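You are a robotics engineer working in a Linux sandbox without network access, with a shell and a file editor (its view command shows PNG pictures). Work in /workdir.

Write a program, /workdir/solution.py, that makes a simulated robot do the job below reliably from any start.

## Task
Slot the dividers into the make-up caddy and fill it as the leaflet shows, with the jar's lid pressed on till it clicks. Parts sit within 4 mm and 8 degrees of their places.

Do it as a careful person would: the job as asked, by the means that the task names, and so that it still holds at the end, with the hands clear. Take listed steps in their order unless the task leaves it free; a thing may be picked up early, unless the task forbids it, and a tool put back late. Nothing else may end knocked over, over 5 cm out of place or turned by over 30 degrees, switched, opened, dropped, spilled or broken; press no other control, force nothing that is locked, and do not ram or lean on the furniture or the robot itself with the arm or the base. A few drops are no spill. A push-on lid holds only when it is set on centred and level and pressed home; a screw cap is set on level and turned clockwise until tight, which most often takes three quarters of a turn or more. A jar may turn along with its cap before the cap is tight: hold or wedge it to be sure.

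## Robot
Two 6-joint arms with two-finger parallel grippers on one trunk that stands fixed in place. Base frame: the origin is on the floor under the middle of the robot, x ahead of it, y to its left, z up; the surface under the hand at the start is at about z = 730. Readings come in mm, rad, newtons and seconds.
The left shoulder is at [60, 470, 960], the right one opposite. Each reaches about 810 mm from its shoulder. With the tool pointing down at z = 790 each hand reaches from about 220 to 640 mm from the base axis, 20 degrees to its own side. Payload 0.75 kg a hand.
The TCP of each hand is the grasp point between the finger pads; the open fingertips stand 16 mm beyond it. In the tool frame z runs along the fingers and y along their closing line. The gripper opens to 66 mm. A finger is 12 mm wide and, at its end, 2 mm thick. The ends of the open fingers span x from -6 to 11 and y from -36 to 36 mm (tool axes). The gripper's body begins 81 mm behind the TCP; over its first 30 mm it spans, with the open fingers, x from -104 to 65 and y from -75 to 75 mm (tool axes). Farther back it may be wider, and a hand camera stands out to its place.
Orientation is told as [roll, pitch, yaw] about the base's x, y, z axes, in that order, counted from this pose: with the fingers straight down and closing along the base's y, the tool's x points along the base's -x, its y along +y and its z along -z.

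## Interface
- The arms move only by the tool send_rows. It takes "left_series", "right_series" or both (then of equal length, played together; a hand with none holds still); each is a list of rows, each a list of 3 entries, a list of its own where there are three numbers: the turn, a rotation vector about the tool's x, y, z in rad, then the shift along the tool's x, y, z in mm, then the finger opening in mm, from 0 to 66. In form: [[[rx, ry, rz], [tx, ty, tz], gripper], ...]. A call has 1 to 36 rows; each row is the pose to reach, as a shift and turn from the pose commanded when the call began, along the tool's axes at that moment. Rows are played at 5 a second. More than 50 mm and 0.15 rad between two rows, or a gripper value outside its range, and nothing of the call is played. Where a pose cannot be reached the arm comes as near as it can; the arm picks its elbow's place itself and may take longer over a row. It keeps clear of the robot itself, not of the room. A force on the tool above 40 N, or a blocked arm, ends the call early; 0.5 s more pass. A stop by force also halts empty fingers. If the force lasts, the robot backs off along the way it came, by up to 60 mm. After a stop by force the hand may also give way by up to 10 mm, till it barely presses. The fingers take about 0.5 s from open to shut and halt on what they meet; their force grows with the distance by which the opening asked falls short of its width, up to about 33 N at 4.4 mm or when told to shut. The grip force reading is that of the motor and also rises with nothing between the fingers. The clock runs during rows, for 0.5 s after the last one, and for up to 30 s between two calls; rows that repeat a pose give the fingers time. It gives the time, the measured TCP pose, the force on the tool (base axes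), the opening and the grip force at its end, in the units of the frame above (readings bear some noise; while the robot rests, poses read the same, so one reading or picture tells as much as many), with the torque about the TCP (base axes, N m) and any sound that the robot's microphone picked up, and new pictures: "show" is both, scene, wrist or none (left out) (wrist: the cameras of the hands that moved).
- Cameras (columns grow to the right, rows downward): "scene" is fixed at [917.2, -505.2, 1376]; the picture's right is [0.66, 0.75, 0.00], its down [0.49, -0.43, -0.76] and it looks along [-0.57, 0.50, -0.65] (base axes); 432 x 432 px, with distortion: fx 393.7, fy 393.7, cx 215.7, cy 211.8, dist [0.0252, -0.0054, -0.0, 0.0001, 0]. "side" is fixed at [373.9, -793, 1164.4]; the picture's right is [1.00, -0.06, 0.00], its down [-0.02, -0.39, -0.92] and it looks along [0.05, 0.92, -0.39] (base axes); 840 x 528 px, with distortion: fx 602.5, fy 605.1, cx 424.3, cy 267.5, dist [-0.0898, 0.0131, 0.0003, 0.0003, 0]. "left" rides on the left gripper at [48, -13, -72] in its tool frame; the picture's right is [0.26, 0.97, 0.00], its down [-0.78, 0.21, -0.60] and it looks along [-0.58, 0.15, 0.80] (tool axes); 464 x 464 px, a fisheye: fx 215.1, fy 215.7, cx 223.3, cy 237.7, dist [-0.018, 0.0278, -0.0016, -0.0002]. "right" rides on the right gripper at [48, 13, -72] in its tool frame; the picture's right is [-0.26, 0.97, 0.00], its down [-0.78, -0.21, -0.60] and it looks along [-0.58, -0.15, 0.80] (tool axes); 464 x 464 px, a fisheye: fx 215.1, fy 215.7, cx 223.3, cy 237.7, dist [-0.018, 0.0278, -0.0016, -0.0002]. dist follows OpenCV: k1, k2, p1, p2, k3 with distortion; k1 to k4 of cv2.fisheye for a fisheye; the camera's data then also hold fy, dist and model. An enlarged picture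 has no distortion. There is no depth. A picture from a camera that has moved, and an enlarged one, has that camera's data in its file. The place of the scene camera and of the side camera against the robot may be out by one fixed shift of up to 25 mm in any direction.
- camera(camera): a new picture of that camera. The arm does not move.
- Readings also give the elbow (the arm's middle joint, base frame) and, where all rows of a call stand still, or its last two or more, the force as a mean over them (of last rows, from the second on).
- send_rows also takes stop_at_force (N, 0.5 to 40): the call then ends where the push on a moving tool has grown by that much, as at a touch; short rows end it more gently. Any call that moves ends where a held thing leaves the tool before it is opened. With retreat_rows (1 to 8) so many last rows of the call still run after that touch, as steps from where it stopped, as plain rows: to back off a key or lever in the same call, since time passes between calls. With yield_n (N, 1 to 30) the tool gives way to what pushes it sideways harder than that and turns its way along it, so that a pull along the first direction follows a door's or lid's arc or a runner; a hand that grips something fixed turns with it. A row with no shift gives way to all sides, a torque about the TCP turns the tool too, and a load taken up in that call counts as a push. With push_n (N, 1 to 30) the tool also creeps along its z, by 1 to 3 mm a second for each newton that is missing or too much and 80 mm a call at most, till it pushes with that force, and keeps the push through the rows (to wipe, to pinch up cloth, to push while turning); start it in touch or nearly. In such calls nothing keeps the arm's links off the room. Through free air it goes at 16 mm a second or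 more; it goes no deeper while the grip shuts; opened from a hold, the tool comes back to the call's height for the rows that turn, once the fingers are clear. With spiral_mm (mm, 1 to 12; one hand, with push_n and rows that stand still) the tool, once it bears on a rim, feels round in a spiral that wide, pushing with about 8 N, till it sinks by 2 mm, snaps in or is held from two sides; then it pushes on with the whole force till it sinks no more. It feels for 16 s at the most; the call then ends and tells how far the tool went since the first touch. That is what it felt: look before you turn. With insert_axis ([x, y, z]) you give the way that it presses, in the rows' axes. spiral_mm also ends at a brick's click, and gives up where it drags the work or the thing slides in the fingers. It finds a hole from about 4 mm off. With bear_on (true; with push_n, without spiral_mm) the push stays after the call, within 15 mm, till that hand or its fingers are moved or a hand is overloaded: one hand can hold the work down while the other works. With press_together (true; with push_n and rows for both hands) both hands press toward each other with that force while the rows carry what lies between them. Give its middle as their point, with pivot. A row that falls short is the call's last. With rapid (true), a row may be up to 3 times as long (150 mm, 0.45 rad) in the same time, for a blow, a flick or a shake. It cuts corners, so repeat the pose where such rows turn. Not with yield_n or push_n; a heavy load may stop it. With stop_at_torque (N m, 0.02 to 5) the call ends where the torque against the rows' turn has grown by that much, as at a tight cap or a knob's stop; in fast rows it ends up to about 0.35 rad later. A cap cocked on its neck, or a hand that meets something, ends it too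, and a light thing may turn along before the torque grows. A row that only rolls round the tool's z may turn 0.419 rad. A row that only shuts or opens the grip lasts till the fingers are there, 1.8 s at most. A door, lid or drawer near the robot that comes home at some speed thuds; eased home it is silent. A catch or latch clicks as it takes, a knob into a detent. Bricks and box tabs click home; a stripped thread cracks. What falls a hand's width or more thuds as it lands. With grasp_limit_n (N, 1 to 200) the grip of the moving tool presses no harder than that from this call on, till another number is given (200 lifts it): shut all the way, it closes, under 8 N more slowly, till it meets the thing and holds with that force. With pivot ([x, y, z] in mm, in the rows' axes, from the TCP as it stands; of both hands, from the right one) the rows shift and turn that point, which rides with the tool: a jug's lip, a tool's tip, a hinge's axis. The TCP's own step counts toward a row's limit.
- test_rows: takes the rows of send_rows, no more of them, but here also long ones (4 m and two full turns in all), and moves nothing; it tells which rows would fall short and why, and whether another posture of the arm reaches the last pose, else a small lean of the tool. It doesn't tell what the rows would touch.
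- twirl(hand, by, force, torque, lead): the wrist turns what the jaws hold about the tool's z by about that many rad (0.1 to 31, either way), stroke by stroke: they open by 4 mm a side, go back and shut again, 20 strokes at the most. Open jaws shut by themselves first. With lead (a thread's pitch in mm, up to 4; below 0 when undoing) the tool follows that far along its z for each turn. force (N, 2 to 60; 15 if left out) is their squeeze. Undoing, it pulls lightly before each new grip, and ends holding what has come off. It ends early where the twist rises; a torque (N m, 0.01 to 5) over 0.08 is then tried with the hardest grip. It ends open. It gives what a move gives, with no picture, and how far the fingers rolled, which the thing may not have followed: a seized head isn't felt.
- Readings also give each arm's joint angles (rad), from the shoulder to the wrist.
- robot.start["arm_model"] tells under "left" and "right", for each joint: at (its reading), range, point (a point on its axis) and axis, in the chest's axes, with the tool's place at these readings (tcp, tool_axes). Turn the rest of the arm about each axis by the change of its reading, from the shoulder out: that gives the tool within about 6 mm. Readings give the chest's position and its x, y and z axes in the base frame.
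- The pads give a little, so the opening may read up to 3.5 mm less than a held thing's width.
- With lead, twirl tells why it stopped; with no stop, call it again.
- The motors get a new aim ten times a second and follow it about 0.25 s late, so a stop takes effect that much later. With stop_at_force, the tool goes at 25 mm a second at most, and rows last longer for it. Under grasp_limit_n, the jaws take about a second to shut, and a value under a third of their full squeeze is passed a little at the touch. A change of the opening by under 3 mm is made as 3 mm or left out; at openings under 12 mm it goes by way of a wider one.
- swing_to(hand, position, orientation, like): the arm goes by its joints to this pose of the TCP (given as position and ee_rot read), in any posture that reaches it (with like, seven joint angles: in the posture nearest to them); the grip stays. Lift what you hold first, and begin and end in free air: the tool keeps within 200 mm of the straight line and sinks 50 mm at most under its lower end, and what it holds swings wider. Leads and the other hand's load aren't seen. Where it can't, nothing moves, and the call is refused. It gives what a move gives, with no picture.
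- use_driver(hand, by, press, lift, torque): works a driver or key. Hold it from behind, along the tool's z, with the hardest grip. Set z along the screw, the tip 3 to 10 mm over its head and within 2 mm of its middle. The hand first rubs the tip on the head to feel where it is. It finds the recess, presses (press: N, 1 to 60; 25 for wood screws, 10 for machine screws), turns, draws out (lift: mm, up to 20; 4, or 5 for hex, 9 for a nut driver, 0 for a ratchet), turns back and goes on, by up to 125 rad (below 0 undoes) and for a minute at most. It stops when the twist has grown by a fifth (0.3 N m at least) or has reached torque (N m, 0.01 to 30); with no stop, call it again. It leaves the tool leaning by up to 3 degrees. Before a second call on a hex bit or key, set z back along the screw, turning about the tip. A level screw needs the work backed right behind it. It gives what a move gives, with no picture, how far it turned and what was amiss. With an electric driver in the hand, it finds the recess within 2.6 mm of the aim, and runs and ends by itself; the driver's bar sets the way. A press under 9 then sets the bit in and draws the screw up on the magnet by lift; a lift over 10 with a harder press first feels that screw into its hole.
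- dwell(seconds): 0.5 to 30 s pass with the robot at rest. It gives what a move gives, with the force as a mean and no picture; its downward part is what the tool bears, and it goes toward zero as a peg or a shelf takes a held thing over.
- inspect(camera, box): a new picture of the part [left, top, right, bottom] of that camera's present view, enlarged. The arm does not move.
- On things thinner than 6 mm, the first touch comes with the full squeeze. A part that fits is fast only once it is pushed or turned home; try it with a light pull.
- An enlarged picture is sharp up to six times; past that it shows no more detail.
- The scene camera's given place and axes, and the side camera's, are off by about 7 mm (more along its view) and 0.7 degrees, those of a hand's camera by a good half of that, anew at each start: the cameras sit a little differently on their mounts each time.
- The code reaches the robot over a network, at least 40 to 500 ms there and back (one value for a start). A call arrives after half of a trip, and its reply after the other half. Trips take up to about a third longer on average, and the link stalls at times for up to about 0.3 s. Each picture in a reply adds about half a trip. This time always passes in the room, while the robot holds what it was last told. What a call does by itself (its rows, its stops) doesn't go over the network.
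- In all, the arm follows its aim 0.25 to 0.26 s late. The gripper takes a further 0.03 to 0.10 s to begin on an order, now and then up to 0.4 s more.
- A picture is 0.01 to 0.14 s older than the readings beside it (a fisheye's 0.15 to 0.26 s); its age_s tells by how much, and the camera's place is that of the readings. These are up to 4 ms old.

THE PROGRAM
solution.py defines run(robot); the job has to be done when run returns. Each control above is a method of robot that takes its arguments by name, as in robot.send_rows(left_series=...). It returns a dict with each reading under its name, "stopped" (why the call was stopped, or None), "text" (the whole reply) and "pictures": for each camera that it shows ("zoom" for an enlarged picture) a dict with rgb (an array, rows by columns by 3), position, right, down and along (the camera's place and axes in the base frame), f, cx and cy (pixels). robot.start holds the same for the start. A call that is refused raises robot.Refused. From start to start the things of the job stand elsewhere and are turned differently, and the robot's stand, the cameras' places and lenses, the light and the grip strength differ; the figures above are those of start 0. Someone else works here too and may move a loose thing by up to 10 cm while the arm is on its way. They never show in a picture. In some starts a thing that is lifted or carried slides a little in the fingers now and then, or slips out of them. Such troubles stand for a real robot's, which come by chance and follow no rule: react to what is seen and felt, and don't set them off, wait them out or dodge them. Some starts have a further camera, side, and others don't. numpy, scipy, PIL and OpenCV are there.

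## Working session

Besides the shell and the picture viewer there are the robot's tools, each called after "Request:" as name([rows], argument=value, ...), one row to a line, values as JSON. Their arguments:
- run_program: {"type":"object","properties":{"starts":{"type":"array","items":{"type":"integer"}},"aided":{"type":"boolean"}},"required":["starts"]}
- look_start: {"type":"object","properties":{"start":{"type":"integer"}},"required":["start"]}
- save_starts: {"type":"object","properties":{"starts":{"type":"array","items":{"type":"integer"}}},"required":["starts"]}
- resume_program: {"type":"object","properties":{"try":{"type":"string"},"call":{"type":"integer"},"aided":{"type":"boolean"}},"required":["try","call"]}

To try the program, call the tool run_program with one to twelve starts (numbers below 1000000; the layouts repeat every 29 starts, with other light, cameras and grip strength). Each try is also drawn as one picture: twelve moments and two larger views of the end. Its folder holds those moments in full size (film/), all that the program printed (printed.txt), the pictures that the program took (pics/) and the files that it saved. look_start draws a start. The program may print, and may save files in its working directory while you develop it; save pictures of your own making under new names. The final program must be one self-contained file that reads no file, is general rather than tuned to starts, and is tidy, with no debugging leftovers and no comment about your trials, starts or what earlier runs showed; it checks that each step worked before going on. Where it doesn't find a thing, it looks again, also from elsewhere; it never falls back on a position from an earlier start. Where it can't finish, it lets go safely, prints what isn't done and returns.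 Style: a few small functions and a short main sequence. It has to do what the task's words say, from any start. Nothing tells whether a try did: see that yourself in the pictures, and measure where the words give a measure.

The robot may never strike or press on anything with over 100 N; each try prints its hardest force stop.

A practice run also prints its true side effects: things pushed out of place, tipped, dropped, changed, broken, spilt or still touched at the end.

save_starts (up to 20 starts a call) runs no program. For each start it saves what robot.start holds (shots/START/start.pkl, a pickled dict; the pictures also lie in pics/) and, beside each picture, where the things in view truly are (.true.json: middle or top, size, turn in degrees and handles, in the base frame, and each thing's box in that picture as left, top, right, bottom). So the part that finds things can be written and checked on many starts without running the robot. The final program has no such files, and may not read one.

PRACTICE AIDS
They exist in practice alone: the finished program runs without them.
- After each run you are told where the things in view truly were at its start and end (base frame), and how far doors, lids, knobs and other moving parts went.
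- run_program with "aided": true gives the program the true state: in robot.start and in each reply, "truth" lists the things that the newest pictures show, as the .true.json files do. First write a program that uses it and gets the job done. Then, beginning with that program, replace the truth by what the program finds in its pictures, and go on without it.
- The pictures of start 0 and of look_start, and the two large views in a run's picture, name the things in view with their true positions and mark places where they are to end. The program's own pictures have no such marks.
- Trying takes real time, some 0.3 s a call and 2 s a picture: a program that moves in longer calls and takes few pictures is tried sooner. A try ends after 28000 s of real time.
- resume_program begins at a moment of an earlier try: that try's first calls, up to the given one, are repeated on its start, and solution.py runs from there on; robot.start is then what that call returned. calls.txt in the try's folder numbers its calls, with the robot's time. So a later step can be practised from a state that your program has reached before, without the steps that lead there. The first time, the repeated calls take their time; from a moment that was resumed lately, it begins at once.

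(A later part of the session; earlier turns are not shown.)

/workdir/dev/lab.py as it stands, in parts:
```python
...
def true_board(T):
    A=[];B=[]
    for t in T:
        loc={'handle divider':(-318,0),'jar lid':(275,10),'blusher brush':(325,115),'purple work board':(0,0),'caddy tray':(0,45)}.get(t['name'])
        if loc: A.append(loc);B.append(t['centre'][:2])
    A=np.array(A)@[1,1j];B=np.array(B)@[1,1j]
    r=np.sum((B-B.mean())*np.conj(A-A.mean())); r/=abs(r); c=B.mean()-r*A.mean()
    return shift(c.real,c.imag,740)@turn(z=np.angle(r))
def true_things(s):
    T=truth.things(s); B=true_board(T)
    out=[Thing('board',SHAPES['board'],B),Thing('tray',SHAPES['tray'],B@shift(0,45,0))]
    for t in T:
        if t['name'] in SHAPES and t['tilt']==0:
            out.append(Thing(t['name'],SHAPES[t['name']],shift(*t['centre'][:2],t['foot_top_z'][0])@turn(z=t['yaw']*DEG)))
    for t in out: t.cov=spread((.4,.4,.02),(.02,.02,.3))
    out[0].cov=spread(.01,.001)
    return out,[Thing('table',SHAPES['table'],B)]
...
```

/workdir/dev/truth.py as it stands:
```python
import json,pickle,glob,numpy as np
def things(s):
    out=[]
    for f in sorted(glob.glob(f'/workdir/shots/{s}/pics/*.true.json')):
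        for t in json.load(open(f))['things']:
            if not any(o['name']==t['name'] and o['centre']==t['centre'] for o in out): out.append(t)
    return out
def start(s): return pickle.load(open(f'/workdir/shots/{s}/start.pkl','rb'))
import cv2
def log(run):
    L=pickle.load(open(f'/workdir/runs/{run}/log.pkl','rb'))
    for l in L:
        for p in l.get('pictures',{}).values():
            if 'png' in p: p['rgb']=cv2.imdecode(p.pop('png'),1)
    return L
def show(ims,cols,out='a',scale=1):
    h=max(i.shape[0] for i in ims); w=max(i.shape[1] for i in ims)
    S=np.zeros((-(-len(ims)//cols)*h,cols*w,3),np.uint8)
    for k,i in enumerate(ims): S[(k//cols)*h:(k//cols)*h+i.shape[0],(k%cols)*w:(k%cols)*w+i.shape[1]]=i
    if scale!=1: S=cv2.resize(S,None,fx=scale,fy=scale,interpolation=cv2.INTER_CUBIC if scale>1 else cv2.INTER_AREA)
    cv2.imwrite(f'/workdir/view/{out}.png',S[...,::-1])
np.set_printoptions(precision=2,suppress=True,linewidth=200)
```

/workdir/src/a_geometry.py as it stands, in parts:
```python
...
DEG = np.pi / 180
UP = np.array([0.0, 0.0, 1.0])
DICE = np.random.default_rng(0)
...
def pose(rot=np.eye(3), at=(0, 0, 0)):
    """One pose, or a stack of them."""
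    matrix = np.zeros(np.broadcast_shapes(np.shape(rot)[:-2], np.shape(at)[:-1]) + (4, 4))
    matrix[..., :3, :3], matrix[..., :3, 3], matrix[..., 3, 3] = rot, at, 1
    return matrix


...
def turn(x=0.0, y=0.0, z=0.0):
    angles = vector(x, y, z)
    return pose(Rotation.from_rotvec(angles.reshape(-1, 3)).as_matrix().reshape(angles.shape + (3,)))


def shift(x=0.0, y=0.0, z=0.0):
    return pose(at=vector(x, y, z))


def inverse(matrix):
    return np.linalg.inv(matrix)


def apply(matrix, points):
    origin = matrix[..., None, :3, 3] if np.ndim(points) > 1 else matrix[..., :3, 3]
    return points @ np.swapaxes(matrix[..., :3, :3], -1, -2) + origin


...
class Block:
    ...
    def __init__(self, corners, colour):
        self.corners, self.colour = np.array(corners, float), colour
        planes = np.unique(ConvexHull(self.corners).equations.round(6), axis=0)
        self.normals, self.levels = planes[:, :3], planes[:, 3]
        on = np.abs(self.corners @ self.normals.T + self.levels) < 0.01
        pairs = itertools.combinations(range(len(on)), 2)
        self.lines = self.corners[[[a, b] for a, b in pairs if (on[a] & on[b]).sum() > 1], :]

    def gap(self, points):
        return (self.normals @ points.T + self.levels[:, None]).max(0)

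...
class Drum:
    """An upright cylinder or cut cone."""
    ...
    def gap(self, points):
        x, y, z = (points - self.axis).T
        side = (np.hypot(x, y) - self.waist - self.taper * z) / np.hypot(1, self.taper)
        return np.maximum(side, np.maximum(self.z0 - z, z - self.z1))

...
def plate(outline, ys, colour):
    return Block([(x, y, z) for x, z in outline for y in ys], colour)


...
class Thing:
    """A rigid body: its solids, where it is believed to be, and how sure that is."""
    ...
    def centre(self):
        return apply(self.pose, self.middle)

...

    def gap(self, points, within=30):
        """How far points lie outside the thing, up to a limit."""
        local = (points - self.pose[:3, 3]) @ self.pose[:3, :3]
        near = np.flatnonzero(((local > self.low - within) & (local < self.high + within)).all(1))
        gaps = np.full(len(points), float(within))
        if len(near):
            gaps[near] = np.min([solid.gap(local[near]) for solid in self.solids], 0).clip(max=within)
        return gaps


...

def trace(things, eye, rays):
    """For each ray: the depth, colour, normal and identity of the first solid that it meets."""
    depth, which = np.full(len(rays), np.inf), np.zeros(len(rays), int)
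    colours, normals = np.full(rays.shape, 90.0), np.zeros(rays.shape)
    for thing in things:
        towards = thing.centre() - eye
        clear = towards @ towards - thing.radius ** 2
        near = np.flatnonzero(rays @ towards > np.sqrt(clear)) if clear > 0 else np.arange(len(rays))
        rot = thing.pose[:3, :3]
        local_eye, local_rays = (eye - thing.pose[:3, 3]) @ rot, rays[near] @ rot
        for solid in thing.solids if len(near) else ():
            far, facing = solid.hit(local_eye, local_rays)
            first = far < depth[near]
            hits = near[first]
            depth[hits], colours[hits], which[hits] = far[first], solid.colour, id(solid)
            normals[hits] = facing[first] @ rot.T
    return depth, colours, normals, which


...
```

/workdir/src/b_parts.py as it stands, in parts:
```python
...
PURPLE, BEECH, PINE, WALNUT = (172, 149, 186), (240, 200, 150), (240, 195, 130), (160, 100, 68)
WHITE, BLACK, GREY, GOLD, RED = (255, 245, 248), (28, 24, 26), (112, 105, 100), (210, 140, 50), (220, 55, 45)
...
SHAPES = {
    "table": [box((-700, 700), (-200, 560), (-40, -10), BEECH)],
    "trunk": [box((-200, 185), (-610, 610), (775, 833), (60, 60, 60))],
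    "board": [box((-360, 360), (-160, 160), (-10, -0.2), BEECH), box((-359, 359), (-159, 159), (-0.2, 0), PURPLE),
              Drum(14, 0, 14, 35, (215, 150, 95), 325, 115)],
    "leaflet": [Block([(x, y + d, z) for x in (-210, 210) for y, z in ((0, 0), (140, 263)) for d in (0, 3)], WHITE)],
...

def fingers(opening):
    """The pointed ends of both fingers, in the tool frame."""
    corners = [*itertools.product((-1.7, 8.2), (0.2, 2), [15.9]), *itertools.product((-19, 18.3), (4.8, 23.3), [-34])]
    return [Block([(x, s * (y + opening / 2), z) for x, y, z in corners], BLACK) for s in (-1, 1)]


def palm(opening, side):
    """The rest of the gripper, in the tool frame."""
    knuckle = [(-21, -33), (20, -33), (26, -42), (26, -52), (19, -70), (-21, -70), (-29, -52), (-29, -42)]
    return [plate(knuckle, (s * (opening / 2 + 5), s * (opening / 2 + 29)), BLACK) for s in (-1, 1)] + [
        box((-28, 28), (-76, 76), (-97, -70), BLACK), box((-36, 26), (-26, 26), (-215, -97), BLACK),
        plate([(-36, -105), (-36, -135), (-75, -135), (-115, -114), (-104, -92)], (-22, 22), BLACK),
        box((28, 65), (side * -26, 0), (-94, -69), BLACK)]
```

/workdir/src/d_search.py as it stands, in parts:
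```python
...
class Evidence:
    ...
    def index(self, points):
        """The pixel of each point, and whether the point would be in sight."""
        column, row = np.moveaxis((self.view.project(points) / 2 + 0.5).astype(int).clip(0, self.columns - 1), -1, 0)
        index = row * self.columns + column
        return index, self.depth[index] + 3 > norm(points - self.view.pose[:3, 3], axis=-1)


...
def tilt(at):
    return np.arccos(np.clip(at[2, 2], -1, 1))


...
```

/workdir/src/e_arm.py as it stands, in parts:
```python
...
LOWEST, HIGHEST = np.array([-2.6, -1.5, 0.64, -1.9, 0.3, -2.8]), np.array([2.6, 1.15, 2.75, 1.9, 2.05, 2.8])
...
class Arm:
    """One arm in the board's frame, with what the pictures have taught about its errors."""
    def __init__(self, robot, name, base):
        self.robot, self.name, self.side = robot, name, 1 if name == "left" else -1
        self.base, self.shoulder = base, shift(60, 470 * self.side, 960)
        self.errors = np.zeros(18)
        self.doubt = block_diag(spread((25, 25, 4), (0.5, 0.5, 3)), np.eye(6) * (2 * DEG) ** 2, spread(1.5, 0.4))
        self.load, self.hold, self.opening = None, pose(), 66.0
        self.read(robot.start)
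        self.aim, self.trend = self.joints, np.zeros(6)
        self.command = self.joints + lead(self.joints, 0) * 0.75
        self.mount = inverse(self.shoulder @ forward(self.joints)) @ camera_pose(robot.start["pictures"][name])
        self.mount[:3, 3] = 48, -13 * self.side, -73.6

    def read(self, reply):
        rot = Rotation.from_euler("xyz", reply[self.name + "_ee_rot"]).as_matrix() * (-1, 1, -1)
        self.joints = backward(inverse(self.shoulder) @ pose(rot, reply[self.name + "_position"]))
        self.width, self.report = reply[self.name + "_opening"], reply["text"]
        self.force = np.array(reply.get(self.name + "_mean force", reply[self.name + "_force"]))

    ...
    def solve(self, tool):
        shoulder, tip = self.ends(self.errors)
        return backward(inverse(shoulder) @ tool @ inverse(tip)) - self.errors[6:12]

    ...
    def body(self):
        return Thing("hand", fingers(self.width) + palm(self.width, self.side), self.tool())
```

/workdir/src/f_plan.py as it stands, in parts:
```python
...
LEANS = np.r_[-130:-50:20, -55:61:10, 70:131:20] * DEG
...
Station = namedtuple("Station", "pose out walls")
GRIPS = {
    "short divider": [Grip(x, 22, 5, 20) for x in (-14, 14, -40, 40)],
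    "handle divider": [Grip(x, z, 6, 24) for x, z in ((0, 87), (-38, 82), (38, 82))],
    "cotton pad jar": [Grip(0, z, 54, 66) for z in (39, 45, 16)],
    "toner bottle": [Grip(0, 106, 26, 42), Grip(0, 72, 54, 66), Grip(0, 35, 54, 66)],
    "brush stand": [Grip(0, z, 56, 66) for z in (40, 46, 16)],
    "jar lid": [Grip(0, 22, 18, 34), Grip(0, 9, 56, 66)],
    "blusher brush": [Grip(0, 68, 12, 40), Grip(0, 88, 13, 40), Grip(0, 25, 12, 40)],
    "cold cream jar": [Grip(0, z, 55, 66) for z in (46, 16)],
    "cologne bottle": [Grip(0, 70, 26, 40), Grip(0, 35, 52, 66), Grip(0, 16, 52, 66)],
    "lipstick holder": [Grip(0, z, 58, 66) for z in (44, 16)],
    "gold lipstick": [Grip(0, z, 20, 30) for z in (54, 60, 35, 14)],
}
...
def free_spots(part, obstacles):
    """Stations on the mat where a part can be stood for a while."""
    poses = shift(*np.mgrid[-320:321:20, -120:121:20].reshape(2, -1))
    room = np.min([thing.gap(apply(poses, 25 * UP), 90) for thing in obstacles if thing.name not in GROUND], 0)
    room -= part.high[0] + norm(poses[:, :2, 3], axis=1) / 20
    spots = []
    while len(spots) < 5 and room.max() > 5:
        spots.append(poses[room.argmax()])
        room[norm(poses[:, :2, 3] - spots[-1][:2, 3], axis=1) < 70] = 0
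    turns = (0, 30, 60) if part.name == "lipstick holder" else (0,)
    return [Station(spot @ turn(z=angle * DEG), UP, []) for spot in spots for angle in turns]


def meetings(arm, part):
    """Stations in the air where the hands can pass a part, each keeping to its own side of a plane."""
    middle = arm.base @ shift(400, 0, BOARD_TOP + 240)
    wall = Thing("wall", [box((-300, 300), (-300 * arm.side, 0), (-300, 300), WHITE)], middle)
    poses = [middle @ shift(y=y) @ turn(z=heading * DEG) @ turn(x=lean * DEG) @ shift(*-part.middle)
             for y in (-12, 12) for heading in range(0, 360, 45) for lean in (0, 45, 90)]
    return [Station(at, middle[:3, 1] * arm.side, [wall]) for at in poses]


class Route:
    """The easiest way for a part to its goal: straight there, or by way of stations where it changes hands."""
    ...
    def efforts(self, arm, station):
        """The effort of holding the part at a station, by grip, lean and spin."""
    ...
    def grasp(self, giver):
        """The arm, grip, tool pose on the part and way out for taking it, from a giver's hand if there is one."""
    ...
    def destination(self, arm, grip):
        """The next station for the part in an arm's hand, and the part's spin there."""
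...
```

```bash
cd /workdir && python - <<'E'
s=open('src/a_geometry.py').read()
a=s.index("    def gap(self, points, within=30):"); b=s.index("def trace(")
s=s[:a]+'''    def corners(self):
        return apply(self.pose, np.array(list(itertools.product(*zip(self.low, self.high)))))


def clearance(points, things, limit=20.0):
    """The least gap between each set of points and any of the things, up to a limit."""
    columns = np.ascontiguousarray(points.reshape(-1, 3).T)
    gaps = np.full(columns.shape[1], limit)
    for thing in things:
        low, high = thing.corners().min(0) - limit, thing.corners().max(0) + limit
        near = np.flatnonzero(((columns > low[:, None]) & (columns < high[:, None])).all(0))
        local = (columns.T[near] - thing.pose[:3, 3]) @ thing.pose[:3, :3]
        for solid in thing.solids if len(near) else ():
            gaps[near] = np.minimum(gaps[near], solid.gap(local))
    return gaps.reshape(points.shape[:-1]).min(-1)


'''+s[b:]
open('src/a_geometry.py','w').write(s)
s=open('src/f_plan.py').read()
s=s.replace('''    room = np.min([thing.gap(apply(poses, 25 * UP), 90) for thing in obstacles if thing.name not in GROUND], 0)
''','''    standing = [thing for thing in obstacles if thing.name not in ("table", "board")]
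    room = clearance(apply(poses, 25 * UP[None]), standing, 70.0)
''')
open('src/f_plan.py','w').write(s)
s=open('src/b_parts.py').read()
s=s.replace('''(-0.2, 0), PURPLE),
              Drum(14, 0, 14, 35, (215, 150, 95), 325, 115)],''','''(-0.2, 0), PURPLE)],
    "socket": [Drum(14, 0, 14, 35, (215, 150, 95), 325, 115)],''')
open('src/b_parts.py','w').write(s)
E
cat > dev/world.py <<'E'
from lab import *
NAMES=['short divider']*2+['handle divider','cotton pad jar','toner bottle','brush stand','jar lid','blusher brush','cold cream jar','cologne bottle','lipstick holder']+['gold lipstick']*4
def true_pose(t,Bi):
    th=Thing(t['name'],SHAPES[t['name']]); c=apply(Bi,np.array(t['centre'],float)); yaw=t['yaw']*DEG+np.arctan2(Bi[1,0],Bi[0,0])
    if t['tilt']==0: return shift(c[0],c[1],t['foot_top_z'][0]-740)@turn(z=yaw)
    d=np.array([np.sign(c[0]),0,0]) if abs(c[0])-360>abs(c[1])-160 else np.array([0,np.sign(c[1]),0])
    if t['tilt']>45:
        e=np.array([np.cos(yaw),np.sin(yaw),0]); d=e*np.sign(e@d)
    return shift(*c)@turn(*(np.cross(UP,d)*t['tilt']*DEG))@turn(z=yaw)@shift(*-th.middle)
def world(s):
    T=truth.things(s)
    if s+29<40:
        for t in truth.things(s+29):
            if not any(o['name']==t['name'] and norm(np.subtract(o['centre'],t['centre']))<15 for o in T): pass
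    Bi=inverse(true_board(T)); parts=[]
    for n in dict.fromkeys(NAMES):
        ps=[Thing(n,SHAPES[n],true_pose(t,Bi)) for t in T if t['name']==n]
        parts+=sorted(ps,key=lambda p:-p.pose[0,3])
    ly=260
    for p in parts:
        if p.name=='toner bottle' and tilt(p.pose)>1: ly=p.centre()[1]+(52 if s%29!=21 else 10)
    fixed=[Thing(n,SHAPES[n],p) for n,p in (('table',pose()),('trunk',Bi),('board',pose()),('socket',pose()),('leaflet',shift(0,ly,-10)),('tray',shift(0,45)))]
    return Bi,fixed,parts
E
cat > dev/t21.py <<'E'
from world import *
class Stub: pass
T0=shift(0,45,6)
GOALS={'short divider':[T0@shift(38)@turn(z=np.pi/2),T0@shift(-38)@turn(z=np.pi/2)],'handle divider':[T0],'cotton pad jar':[T0@shift(76,35.5)],'toner bottle':[T0@shift(0,35.5)],'brush stand':[T0@shift(-76,35.5)],
'jar lid':[T0@shift(76,35.5,52)],'blusher brush':[T0@shift(-76,35.5,10)],'cold cream jar':[T0@shift(76,-35.5)],'cologne bottle':[T0@shift(0,-35.5)],'lipstick holder':[T0@shift(-76,-35.5)],'gold lipstick':[T0@shift(-76+x,-35.5+y,10) for y in (14.5,-14.5) for x in (14.5,-14.5)]}
for s in map(int,sys.argv[1:]):
    Bi,fixed,parts=world(s); r=Stub(); r.start=truth.start(s); arms=[Arm(r,h,Bi) for h in ('left','right')]
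    out=[]; t0=time.time(); n={}
    for p in parts:
        k=n[p.name]=n.get(p.name,-1)+1; goal=GOALS[p.name][k]; o=''
        try:
            R=Route(arms,p,goal,fixed+[q for q in parts if q is not p]); giver=None
            for leg in range(5):
                arm,grip,G,outd=R.grasp(giver); arm.hold=inverse(G); c=R.cost
                lean=np.degrees(np.arctan2(-G[2,0],-G[2,2]))
                st,sp=R.destination(arm,grip); p.pose=st.pose@sp
                o+=f'{arm.name[0]}{GRIPS[p.name].index(grip)}:{lean:.0f}'+(f'({c:.0f})' if c>4 else '')
                if st is R.goal: break
                giver=arm if st.walls else None; o+='~' if giver else '_'
                arm.joints=arm.solve(p.pose@G); arm.width=grip.width
        except Trouble as e: o+='FAIL'
        p.pose=goal; out.append(p.name.split()[-2][:3]+' '+o)
    print(s,round(time.time()-t0),' | '.join(out))
E
cd dev; python t21.py 0 1 2 3 4 5 7 9 16 19 21
```

```text
0 4 sho l2:25 | sho l2:15 | han l1:25 | pad r1:25 | ton r0:45 | bru l1:25 | jar r0:25 | blu FAIL | cre r0:25 | col r0:35 | lip l0:5 | gol l1:35 | gol l1:25 | gol l1:25 | gol l0:25
1 3 sho l0:15 | sho l0:5 | han l0:15 | pad r1:25 | ton l0:35 | bru l1:15 | jar r0:25 | blu r1:-55(8) | cre r0:25 | col r0:35 | lip l0:5 | gol l1:25 | gol l1:25 | gol l1:25 | gol l0:25
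2 2 sho l0:15 | sho l0:5 | han l0:15 | pad r1:45 | ton r0:55 | bru l1:35 | jar r0:35 | blu FAIL | cre r0:25 | col r0:35 | lip l0:5 | gol l1:25 | gol l1:25 | gol l1:25 | gol l1:15
3 3 sho l0:15 | sho l0:5 | han l0:15 | pad r1:25 | ton r2:-110(8)~l0:25 | bru l1:35 | jar r0:25 | blu r1:55 | cre r0:15 | col r0:25 | lip l0:5 | gol r0:35 | gol l1:35 | gol l1:25 | gol l1:15
4 2 sho l0:5 | sho l0:5 | han l0:5 | pad l1:25 | ton l0:45 | bru l1:25 | jar r0:55 | blu FAIL | cre l0:25 | col r0:55 | lip l0:5 | gol l1:15 | gol l1:35 | gol l1:25 | gol l1:15
5 3 sho l2:35(5) | sho l0:35 | han l1:25 | pad r1:25 | ton r0:25 | bru l1:25 | jar r0:25 | blu r1:55 | cre r0:15 | col r0:25 | lip l0:5 | gol r1:25 | gol r1:55(6)_l1:25 | gol r1:45 | gol l0:25
7 6 sho l3:-25(8)~r0:35 | sho l2:25 | han l2:-25(7)~r1:35 | pad r1:15 | ton r2:90(9)~l0:55 | bru l1:45 | jar r0:25 | blu r1:55 | cre r0:15 | col r0:25 | lip l0:70(6) | gol l1:35 | gol r1:35(5)_l1:35 | gol l1:35 | gol l1:-70(7)_l0:25
9 5 sho l2:25 | sho l2:15 | han l2:-35(7)~r1:35 | pad r1:15 | ton r0:45 | bru l1:45 | jar r0:25 | blu FAIL | cre r0:35 | col r0:45 | lip l0:5 | gol l1:25 | gol l1:35 | gol FAIL | gol l0:35
16 4 sho l1:-25(9)~r0:35 | sho l3:-25(7)~r0:35 | han l2:-25(7)~r0:35 | pad r1:15 | ton r0:25 | bru FAIL | jar r0:25 | blu r1:55 | cre r0:15 | col r0:25 | lip l0:70(6) | gol r1:25 | gol l1:45 | gol r1:25 | gol l0:35
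19 3 sho l0:25 | sho l2:15 | han l2:-35(8)~r0:25 | pad r1:35 | ton r0:45 | bru FAIL | jar r0:15 | blu r1:55 | cre r0:25 | col r0:15 | lip l0:15(4) | gol l1:35 | gol r1:35 | gol l1:25 | gol l0:45
21 5 sho l3:-25(7)~r0:35 | sho l2:45(7)~r0:35 | han l2:-25(6)~r0:35 | pad r1:15 | ton r0:35 | bru FAIL | jar r0:25 | blu r1:55 | cre r0:15 | col r0:25 | lip r0:35(7) | gol r1:35 | gol l1:35 | gol FAIL | gol l0:35
```

```bash
cd /workdir && sed -i 's/"blusher brush": \[Grip(0, 68, 12, 40), Grip(0, 88, 13, 40), Grip(0, 25, 12, 40)\]/"blusher brush": [Grip(0, z, 12, 40) for z in (68, 88, 46, 20)]/; s/for y in (-12, 12) for heading/for y in (-15, 0, 15) for heading/' src/f_plan.py && cd dev && python - <<'E'
s=open('t21.py').read()
s=s.replace("except Trouble as e: o+='FAIL'","""except Trouble as e:
            o+='FAIL'
            for a in arms:
                print(' ',p.name,p.pose[:3,3].round(),a.name,'start',[(int(i),round(LEANS[j]/DEG)) for i,j in np.argwhere(R.efforts(a,Station(p.pose,UP,[])).min(2)<99)],'goal',[(int(i),round(LEANS[j]/DEG)) for i,j in np.argwhere(R.efforts(a,R.goal).min(2)<99)])""")
open('t21.py','w').write(s)
E
python t21.py 0 2 4 9 16 19 21
```

```text
0 4 sho l2:25 | sho l2:15 | han l1:25 | pad r1:25 | ton r0:45 | bru l1:25 | jar r0:25 | blu r3:-55(17)~l0:45 | cre r0:25 | col r0:35 | lip l0:5 | gol l1:35 | gol l1:25 | gol l1:25 | gol l0:25
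  blusher brush [325. 115.   0.] left start [] goal [(0, -70), (0, -55), (0, -45), (0, -35), (0, 45), (0, 55), (0, 70), (1, -70), (1, -55), (1, -45), (1, 55), (1, 70)]
  blusher brush [325. 115.   0.] right start [(0, -55), (0, -45), (0, -35), (0, 45), (0, 55), (0, 70), (1, -70), (1, -55), (1, -45), (1, 55), (1, 70), (2, -55), (2, -45), (2, -35), (2, 35), (2, 45), (2, 55), (2, 70), (3, 35), (3, 45), (3, 55)] goal []
2 3 sho l0:15 | sho l0:5 | han l0:15 | pad r1:45 | ton r0:55 | bru l1:35 | jar r0:35 | blu FAIL | cre r0:25 | col r0:35 | lip l0:5 | gol l1:25 | gol l1:25 | gol l1:25 | gol l1:15
  blusher brush [325. 115.   0.] left start [] goal [(0, -70), (0, -55), (0, -45), (0, -35), (0, 45), (0, 55), (0, 70), (1, -70), (1, -55), (1, -45), (1, 55), (1, 70)]
  blusher brush [325. 115.   0.] right start [(0, -55), (0, -45), (0, -35), (0, 45), (0, 55), (0, 70), (1, -70), (1, -55), (1, -45), (1, 55), (1, 70), (2, -55), (2, -45), (2, -35), (2, 35), (2, 45), (2, 55), (2, 70), (3, 35), (3, 45), (3, 55)] goal []
4 3 sho l0:5 | sho l0:5 | han l0:5 | pad l1:25 | ton l0:45 | bru l1:25 | jar r0:55 | blu FAIL | cre l0:25 | col r0:55 | lip l0:5 | gol l1:15 | gol l1:35 | gol l1:25 | gol l1:15
  gold lipstick [-45. 173. -10.] left start [] goal [(0, -70), (0, -55), (0, -45), (0, -35), (0, -25), (0, -15), (0, -5), (0, 5), (0, 15), (0, 25), (0, 35), (0, 45), (0, 55), (0, 70), (1, -70), (1, -55), (1, -45), (1, -35), (1, -25), (1, -15), (1, -5), (1, 5), (1, 15), (1, 25), (1, 35), (1, 45), (1, 55), (1, 70)]
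  gold lipstick [-45. 173. -10.] right start [] goal []
9 6 sho l2:25 | sho l2:15 | han l2:-35(7)~r1:35 | pad r1:15 | ton r0:45 | bru l1:45 | jar r0:25 | blu r3:-55(18)~l0:45 | cre r0:35 | col r0:45 | lip l0:5 | gol l1:25 | gol l1:35 | gol FAIL | gol l0:35
  brush stand [-365.  -68.   -3.] left start [(0, -70), (0, -55), (0, -45), (0, -35), (0, -25), (0, -15), (0, -5), (0, 5), (0, 15), (0, 25), (0, 35), (0, 45), (0, 55), (0, 70), (1, -70), (1, -55), (1, -45), (1, -35), (1, -25), (1, -15), (1, -5), (1, 5), (1, 15), (1, 25), (1, 35), (1, 45), (1, 55), (1, 70), (2, -55), (2, -45), (2, -35), (2, -25), (2, -15), (2, -5), (2, 5), (2, 15), (2, 25), (2, 35), (2, 45), (2, 55), (2, 70)] goal []
  brush stand [-365.  -68.   -3.] right start [] goal []
16 4 sho l1:-25(8)~r0:35 | sho l3:-25(7)~r0:35 | han l2:-25(7)~r0:35 | pad r1:15 | ton r0:25 | bru FAIL | jar r0:25 | blu r1:55 | cre r0:15 | col r0:25 | lip l0:70(6) | gol r1:25 | gol l1:45 | gol r1:25 | gol l0:35
  brush stand [-191.  167.   -3.] left start [] goal [(1, -55), (1, -45)]
  brush stand [-191.  167.   -3.] right start [] goal []
19 4 sho l0:25 | sho l2:15 | han l2:-35(8)~r0:25 | pad r1:35 | ton r0:45 | bru FAIL | jar r0:15 | blu r1:55 | cre r0:25 | col r0:15 | lip l0:15(4) | gol l1:35 | gol r1:35 | gol l1:25 | gol l0:45
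  brush stand [-234.  145.    0.] left start [(0, -55), (0, -45), (0, 45), (0, 55), (0, 70), (1, -55), (1, -45), (1, 45), (1, 55), (1, 70), (2, -45), (2, 45), (2, 55)] goal []
  brush stand [-234.  145.    0.] right start [] goal []
  gold lipstick [-34. 176. -10.] left start [] goal [(0, -70), (0, -55), (0, -45), (0, -35), (0, 35), (0, 45), (0, 55), (0, 70), (1, -70), (1, -55), (1, -45), (1, -35), (1, 35), (1, 45), (1, 55), (1, 70)]
  gold lipstick [-34. 176. -10.] right start [] goal [(0, -70), (0, -55), (0, -45), (0, -35), (0, -25), (0, -15), (0, 15), (0, 25), (0, 35), (0, 45), (0, 55), (0, 70), (1, -70), (1, -55), (1, -45), (1, -35), (1, -25), (1, -15), (1, 15), (1, 25), (1, 35), (1, 45), (1, 55), (1, 70)]
21 6 sho l3:-25(7)~r0:35 | sho l2:45(7)~r0:35 | han l2:-25(6)~r0:35 | pad r1:15 | ton r0:35 | bru FAIL | jar r0:25 | blu r1:55 | cre r0:15 | col r0:25 | lip r0:35(7) | gol r1:35 | gol l1:35 | gol FAIL | gol l0:35
```

```bash
cd /workdir && cat > src/f_plan.py <<'E'


# ---------------------------------------------------------------- planning

PADS = np.array([3, 0, 10])
LEANS = np.r_[-140:-70:15, -72:73:8, 80:141:15] * DEG
Grip = namedtuple("Grip", "x z width opening")

GRIPS = {
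    "short divider": [Grip(x, 22, 5, 20) for x in (-16, 16, -44, 44)],
    "handle divider": [Grip(x, z, 6, 24) for x, z in ((0, 87), (-38, 82), (38, 82))],
    "cotton pad jar": [Grip(0, z, 54, 66) for z in (44, 14)],
    "toner bottle": [Grip(0, 106, 26, 42), Grip(0, 72, 54, 66), Grip(0, 35, 54, 66)],
    "brush stand": [Grip(0, z, 56, 66) for z in (45, 14)],
    "jar lid": [Grip(0, 22, 18, 34), Grip(0, 9, 56, 66)],
    "blusher brush": [Grip(0, z, 12, 40) for z in (68, 86, 46, 20)],
    "cold cream jar": [Grip(0, z, 55, 66) for z in (46, 14)],
    "cologne bottle": [Grip(0, 70, 26, 40), Grip(0, 35, 52, 66), Grip(0, 16, 52, 66)],
    "lipstick holder": [Grip(0, z, 58, 66) for z in (44, 14)],
    "gold lipstick": [Grip(0, z, 20, 30) for z in (53, 59, 35, 16)],
}


def spins(name):
    """The turns about its own axis that leave a part's shape the same."""
    count = {"short divider": 2, "handle divider": 2, "lipstick holder": 4}.get(name, 24)
    return turn(z=np.arange(count) * 2 * np.pi / count)


@cache
def hand_feelers(width, opening, side):
    """Points on the open hand, and on its fingers when shut to a width."""
    return np.vstack([Thing("hand", [solid]).feelers for solid in fingers(width) + fingers(opening) + palm(opening, side)])


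@cache
def grasps(name):
    """All grips and leans in which the hand fits round a part, with the tool's pose on the part."""
    found = []
    for grip in GRIPS[name]:
        tools = shift(grip.x, 0, grip.z) @ turn(y=np.pi - LEANS) @ shift(*-PADS)
        gaps = clearance(apply(tools, hand_feelers(grip.width + 4, grip.opening, 1)), [Thing(name, SHAPES[name])])
        found += [(grip, lean, tool) for lean, tool, gap in zip(LEANS, tools, gaps) if gap > 0.5]
    grips, leans, tools = zip(*found)
    return grips, np.array(leans), np.array(tools)


def crowding(gap):
    return np.where(gap > 0.3, 3 / np.maximum(gap, 0.3), np.inf)


def strain(arm, tools):
    """How near tool poses are to the joints' limits; inf beyond them."""
    joints = arm.solve(tools)
    room = np.minimum(joints - LOWEST, HIGHEST - joints).min(-1)
    return np.where(room > 0, 0.2 / (np.abs(room) + 0.15), np.inf)


def effort(arm, tools, grip, out, obstacles):
    """How awkward it is to come to tool poses against a direction; inf where it cannot be done."""
    ways = shift(*np.outer(out, (0, 30, 90)))[:, None] @ tools
    costs = strain(arm, ways).max(0)
    costs[(tools[:, :3, 2] @ out > -0.25) | (np.abs(tools[:, :3, 1] @ out) > 0.55)] = np.inf
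    sound = costs < np.inf
    if sound.any():
        points = apply(ways[:2, sound], hand_feelers(grip.width, grip.opening, arm.side))
        costs[sound] += crowding(clearance(points, obstacles).min(0))
    return costs


def passing(givers, takers):
    """How awkward it is for two hands, in these poses on a part, to hold it at once."""
    outline = Thing("hand", [plate(solid.corners[:, ::2], (-9, 9), BLACK) for solid in fingers(0)[1:] + palm(0, 1)[1:]])
    points = np.unique(outline.feelers * (1, 0, 1), axis=0)
    return 3 + 4 * crowding(clearance(apply(inverse(givers) @ takers, points), [outline]) - 4)


@cache
def handovers(name):
    tools = grasps(name)[2]
    return passing(tools[:, None, None], turn(z=[0, np.pi])[:, None] @ tools).min(1)


def free_spots(part, obstacles):
    """Poses on the mat where a part can be stood for a while."""
    poses = shift(*np.mgrid[-320:321:20, -120:121:20].reshape(2, -1))
    standing = [thing for thing in obstacles if thing.name not in ("table", "board")]
    room = clearance(apply(poses, np.outer((10, 25, 60), UP)), standing, 70.0) - part.high[0]
    room -= norm(poses[:, :2, 3] - (0, -100), axis=1) / 10
    spots = []
    while len(spots) < 4 and room.max() > 0 and part.name in STABLE:
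        spots.append(poses[room.argmax()])
        room[norm(poses[:, :2, 3] - spots[-1][:2, 3], axis=1) < 70] = 0
    return [spot @ turn(z=angle * DEG) for spot in spots for angle in ((0, 30, 60) if "holder" in part.name else (0,))]


def meeting(arms, tools):
    """A pose in the air where both hands, in these poses on a part, get at it from their own sides."""
    poses = arms[0].base @ shift(400, 0, BOARD_TOP + 240) @ pose(Rotation.random(3000, DICE).as_matrix())
    poses = poses @ shift(*-tools[0][:3, 3])
    costs = 0
    for arm, tool in zip(arms, tools):
        pointing = (inverse(arm.base) @ poses @ tool)[:, :3, 2]
        costs += strain(arm, poses @ tool) + pointing @ (0, 3 * arm.side, 1)
    return poses[costs.argmin()]


class Route:
    """The easiest way for a part to one of some goals: straight there, or changing grip on the mat or in the air."""

    def __init__(self, arms, part, goals, obstacles):
        self.arms, self.part, self.goals, self.obstacles = arms, part, goals, obstacles
        self.grips, leans, self.tools = grasps(part.name)
        self.spins, self.spots = spins(part.name), None
        blind = ((leans - 25 * DEG) / (40 * DEG)) ** 2 + [0.2 * GRIPS[part.name].index(grip) for grip in self.grips]
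        self.to_go = {arm: np.min([self.efforts(arm, goal) for goal in goals], (0, 2)) + blind for arm in arms}

    def efforts(self, arm, at, out=UP, extra=()):
        """The effort of holding the part at a pose, by grasp and spin."""
        costs = []
        for grip in dict.fromkeys(self.grips):
            tools = at @ self.spins @ self.tools[[one is grip for one in self.grips], None]
            costs.append(effort(arm, tools.reshape(-1, 4, 4), grip, out, [*self.obstacles, *extra]))
        return np.concatenate(costs).reshape(-1, len(self.spins))

    def add_detours(self):
        poses = free_spots(self.part, self.obstacles)
        tables = [{arm: self.efforts(arm, at).min(1) for arm in self.arms} for at in poses]
        for arm, other in [self.arms, self.arms[::-1]] * 3:
            onward = [2 + min((table[taker] + self.to_go[taker]).min() for taker in self.arms) for table in tables]
            by_air = (handovers(self.part.name) + self.to_go[other]).min(1)
            self.to_go[arm] = np.min([self.to_go[arm], by_air] + [table[arm] + rest for table, rest in zip(tables, onward)], 0)
        self.spots = list(zip(poses, onward))

    def choose(self, offers):
        """The cheapest offer. Detours are weighed only if the straight way is hard."""
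        best = min(offers(), key=lambda offer: offer[0])
        if self.spots is None and best[0] > 5:
            self.add_detours()
            return self.choose(offers)
        return best

    def grasp(self, giver=None):
        """The cost, arm, grip, tool pose on the part and way out for taking it, from a giver if there is one."""
        def offers():
            for arm in [arm for arm in self.arms if arm is not giver]:
                out, extra = (arm.outward, [giver.body()]) if giver else (UP, [])
                costs = self.efforts(arm, self.part.pose, out, extra) + self.to_go[arm][:, None]
                index, spin = np.unravel_index(costs.argmin(), costs.shape)
                yield costs.min(), arm, self.grips[index], self.spins[spin] @ self.tools[index], out
        return self.choose(offers)

    def next_stop(self, arm, other, grip):
        """The cost, kind and pose of the next stop for the part in an arm's hand."""
        held = inverse(arm.hold)

        def offers():
            for at, onward in [(goal, 0) for goal in self.goals] + (self.spots or []):
                costs = effort(arm, at @ self.spins @ held, grip, UP, self.obstacles)
                yield costs.min() + onward, "spot" if onward else "goal", at @ self.spins[costs.argmin()]
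            if self.spots is not None:
                takers = turn(z=np.arctan2(-held[0, 1], held[1, 1]) + [0, np.pi])[:, None] @ self.tools
                costs = passing(held, takers) + self.to_go[other]
                yield costs.min(), "air", meeting((arm, other), (held, takers.reshape(-1, 4, 4)[costs.argmin()]))
        return self.choose(offers)
E
python - <<'E'
s=open('/workdir/src/b_parts.py').read()
s=s.replace('''}


def fingers''','''}
STABLE = [name for name in SHAPES if "divider" not in name and name != "blusher brush"]


def fingers''')
open('/workdir/src/b_parts.py','w').write(s)
s=open('/workdir/src/a_geometry.py').read()
s=s.replace("self.corners, self.colour = np.array(corners, float), colour","self.corners, self.colour = np.unique(np.array(corners, float), axis=0), colour")
open('/workdir/src/a_geometry.py','w').write(s)
s=open('/workdir/src/e_arm.py').read()
s=s.replace("self.base, self.shoulder = base, shift(60, 470 * self.side, 960)","self.base, self.shoulder, self.outward = base, shift(60, 470 * self.side, 960), base[:3, 1] * self.side")
open('/workdir/src/e_arm.py','w').write(s)
E
cat > dev/t21.py <<'E'
from world import *
class Stub: pass
T0=shift(0,45,6)
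GOALS={'short divider':[T0@shift(38)@turn(z=np.pi/2),T0@shift(-38)@turn(z=np.pi/2)],'handle divider':[T0],'brush stand':[T0@shift(-76,35.5)],'cotton pad jar':[T0@shift(76,35.5)],'toner bottle':[T0@shift(0,35.5)],
'jar lid':[T0@shift(76,35.5,52)],'blusher brush':[T0@shift(-76,35.5,10)],'lipstick holder':[T0@shift(-76,-35.5)],'cold cream jar':[T0@shift(76,-35.5)],'cologne bottle':[T0@shift(0,-35.5)],'gold lipstick':[T0@shift(-76+x,-35.5+y,10) for y in (14.5,-14.5) for x in (14.5,-14.5)]}
def carry(arms,p,goals,obst):
    o=''; R=Route(arms,p,goals,obst); giver=None
    for leg in range(5):
        c,arm,grip,G,outd=R.grasp(giver); arm.hold=inverse(G)
        if c==np.inf: return o+'FAIL'
        lean=np.degrees(np.arctan2(-G[2,0],-G[2,2]))
        c2,kind,at=R.next_stop(arm,arms[arm is arms[0]],grip); p.pose=at
        o+=f'{arm.name[0]}{GRIPS[p.name].index(grip)}:{lean:.0f}'+(f'({c:.0f})' if c>4 else '')
        if c2==np.inf: return o+'STUCK'
        if kind=='goal': return o
        giver=arm if kind=='air' else None; o+='~' if giver else '_'
        arm.joints=arm.solve(p.pose@G); arm.width=grip.width
    return o+'LOOP'
for s in map(int,sys.argv[1:]):
    Bi,fixed,parts=world(s); r=Stub(); r.start=truth.start(s); arms=[Arm(r,h,Bi) for h in ('left','right')]
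    out=[]; t0=time.time(); n={}
    parts.sort(key=lambda p:list(GOALS).index(p.name))
    for i,p in enumerate(parts):
        k=n[p.name]=n.get(p.name,-1)+1; goal=GOALS[p.name][k]; P=p.pose
        o=carry(arms,p,[goal],fixed+[q for q in parts if q is not p])
        if 'FAIL' in o:
            for b in parts[i+1:]:
                p.pose=P; o2=carry(arms,p,[goal],fixed+[q for q in parts if q not in (p,b)])
                if 'FAIL' not in o2: o+=f' [without {b.name} {o2}]'
        p.pose=goal
        if len(o)>6 or 'FAIL' in o: out.append(p.name.split()[-2][:3]+' '+o)
    print(s,len(parts),round(time.time()-t0),' | '.join(out),flush=True)
E
cd dev; (python t21.py $(seq 0 14) > /tmp/a.txt & python t21.py $(seq 15 28) > /tmp/b.txt; wait); cat /tmp/a.txt /tmp/b.txt
```

```text
0 15 5 pad r0:-24(7) | blu r1:-56(6)~l0:-64(8)
1 15 4 
2 15 3 blu r1:-64(6)~l0:72(6)
3 15 5 ton r2:-95(6)~l0:24
4 15 3 blu r1:-64(6)~l0:72(6)
5 15 5 sho l3:-8(5)~r0:40 | gol r1:56(6)_l1:24
6 15 3 blu r1:-56(6)~l0:72(5)
7 15 5 sho l3:-16(5)~r0:32 | han l2:8(5)~r1:40 | ton r1:-95(7)~l0:56 | lip l0:64(6) | gol r1:32(5)_l1:32 | gol l3:-64(8)_l0:24
8 15 5 pad r0:-24(7) | gol l1:64(12)
9 15 5 han l2:-24(5)~r1:32 | blu r1:-64(6)~l0:72(6) | gol FAIL
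10 15 5 pad r0:16(4) | gol FAIL
11 15 4 sho l3:-8(5)~r0:32
12 15 7 sho l3:-8(5)~r0:32 | gol FAIL | gol FAIL
13 15 7 sho l3:-8(5)~r0:40 | sho l2:32(4) | lip l0:-16(5) | gol FAIL | gol FAIL
14 15 5 blu r1:64(6)~l0:72(6) | gol l1:-56(6)
15 15 6 
16 15 4 sho l1:-16(6)~r0:40 | sho l3:-24(6)~r0:32 | han l2:-32(5)~r0:32 | bru l1:72(7)~r0:32 | lip l0:72(6)
17 15 5 sho l3:-8(5)~r0:40
18 15 5 ton r2:-125(6)~l0:24
19 15 9 han l2:-32(5)~r0:24 | bru FAIL | gol r1:32(4)
20 15 4 
21 15 5 sho l3:-16(5)~r0:32 | sho l3:-16(5)~r0:32 | han l2:-24(5)~r0:32 | bru l0:48(6)_r0:32 | lip l0:64(7) | gol FAIL
22 15 3 sho l2:32(4)
23 15 4 
24 15 4 sho l3:-8(5)~r0:32 | lip l0:56(7)_l0:8
25 15 3 blu r1:-56(6)~l0:72(5)
26 15 5 gol r3:-110(6)~l1:24
27 15 6 gol l1:72(7)_l0:24
28 15 5 gol l0:72(8)_l0:24
```

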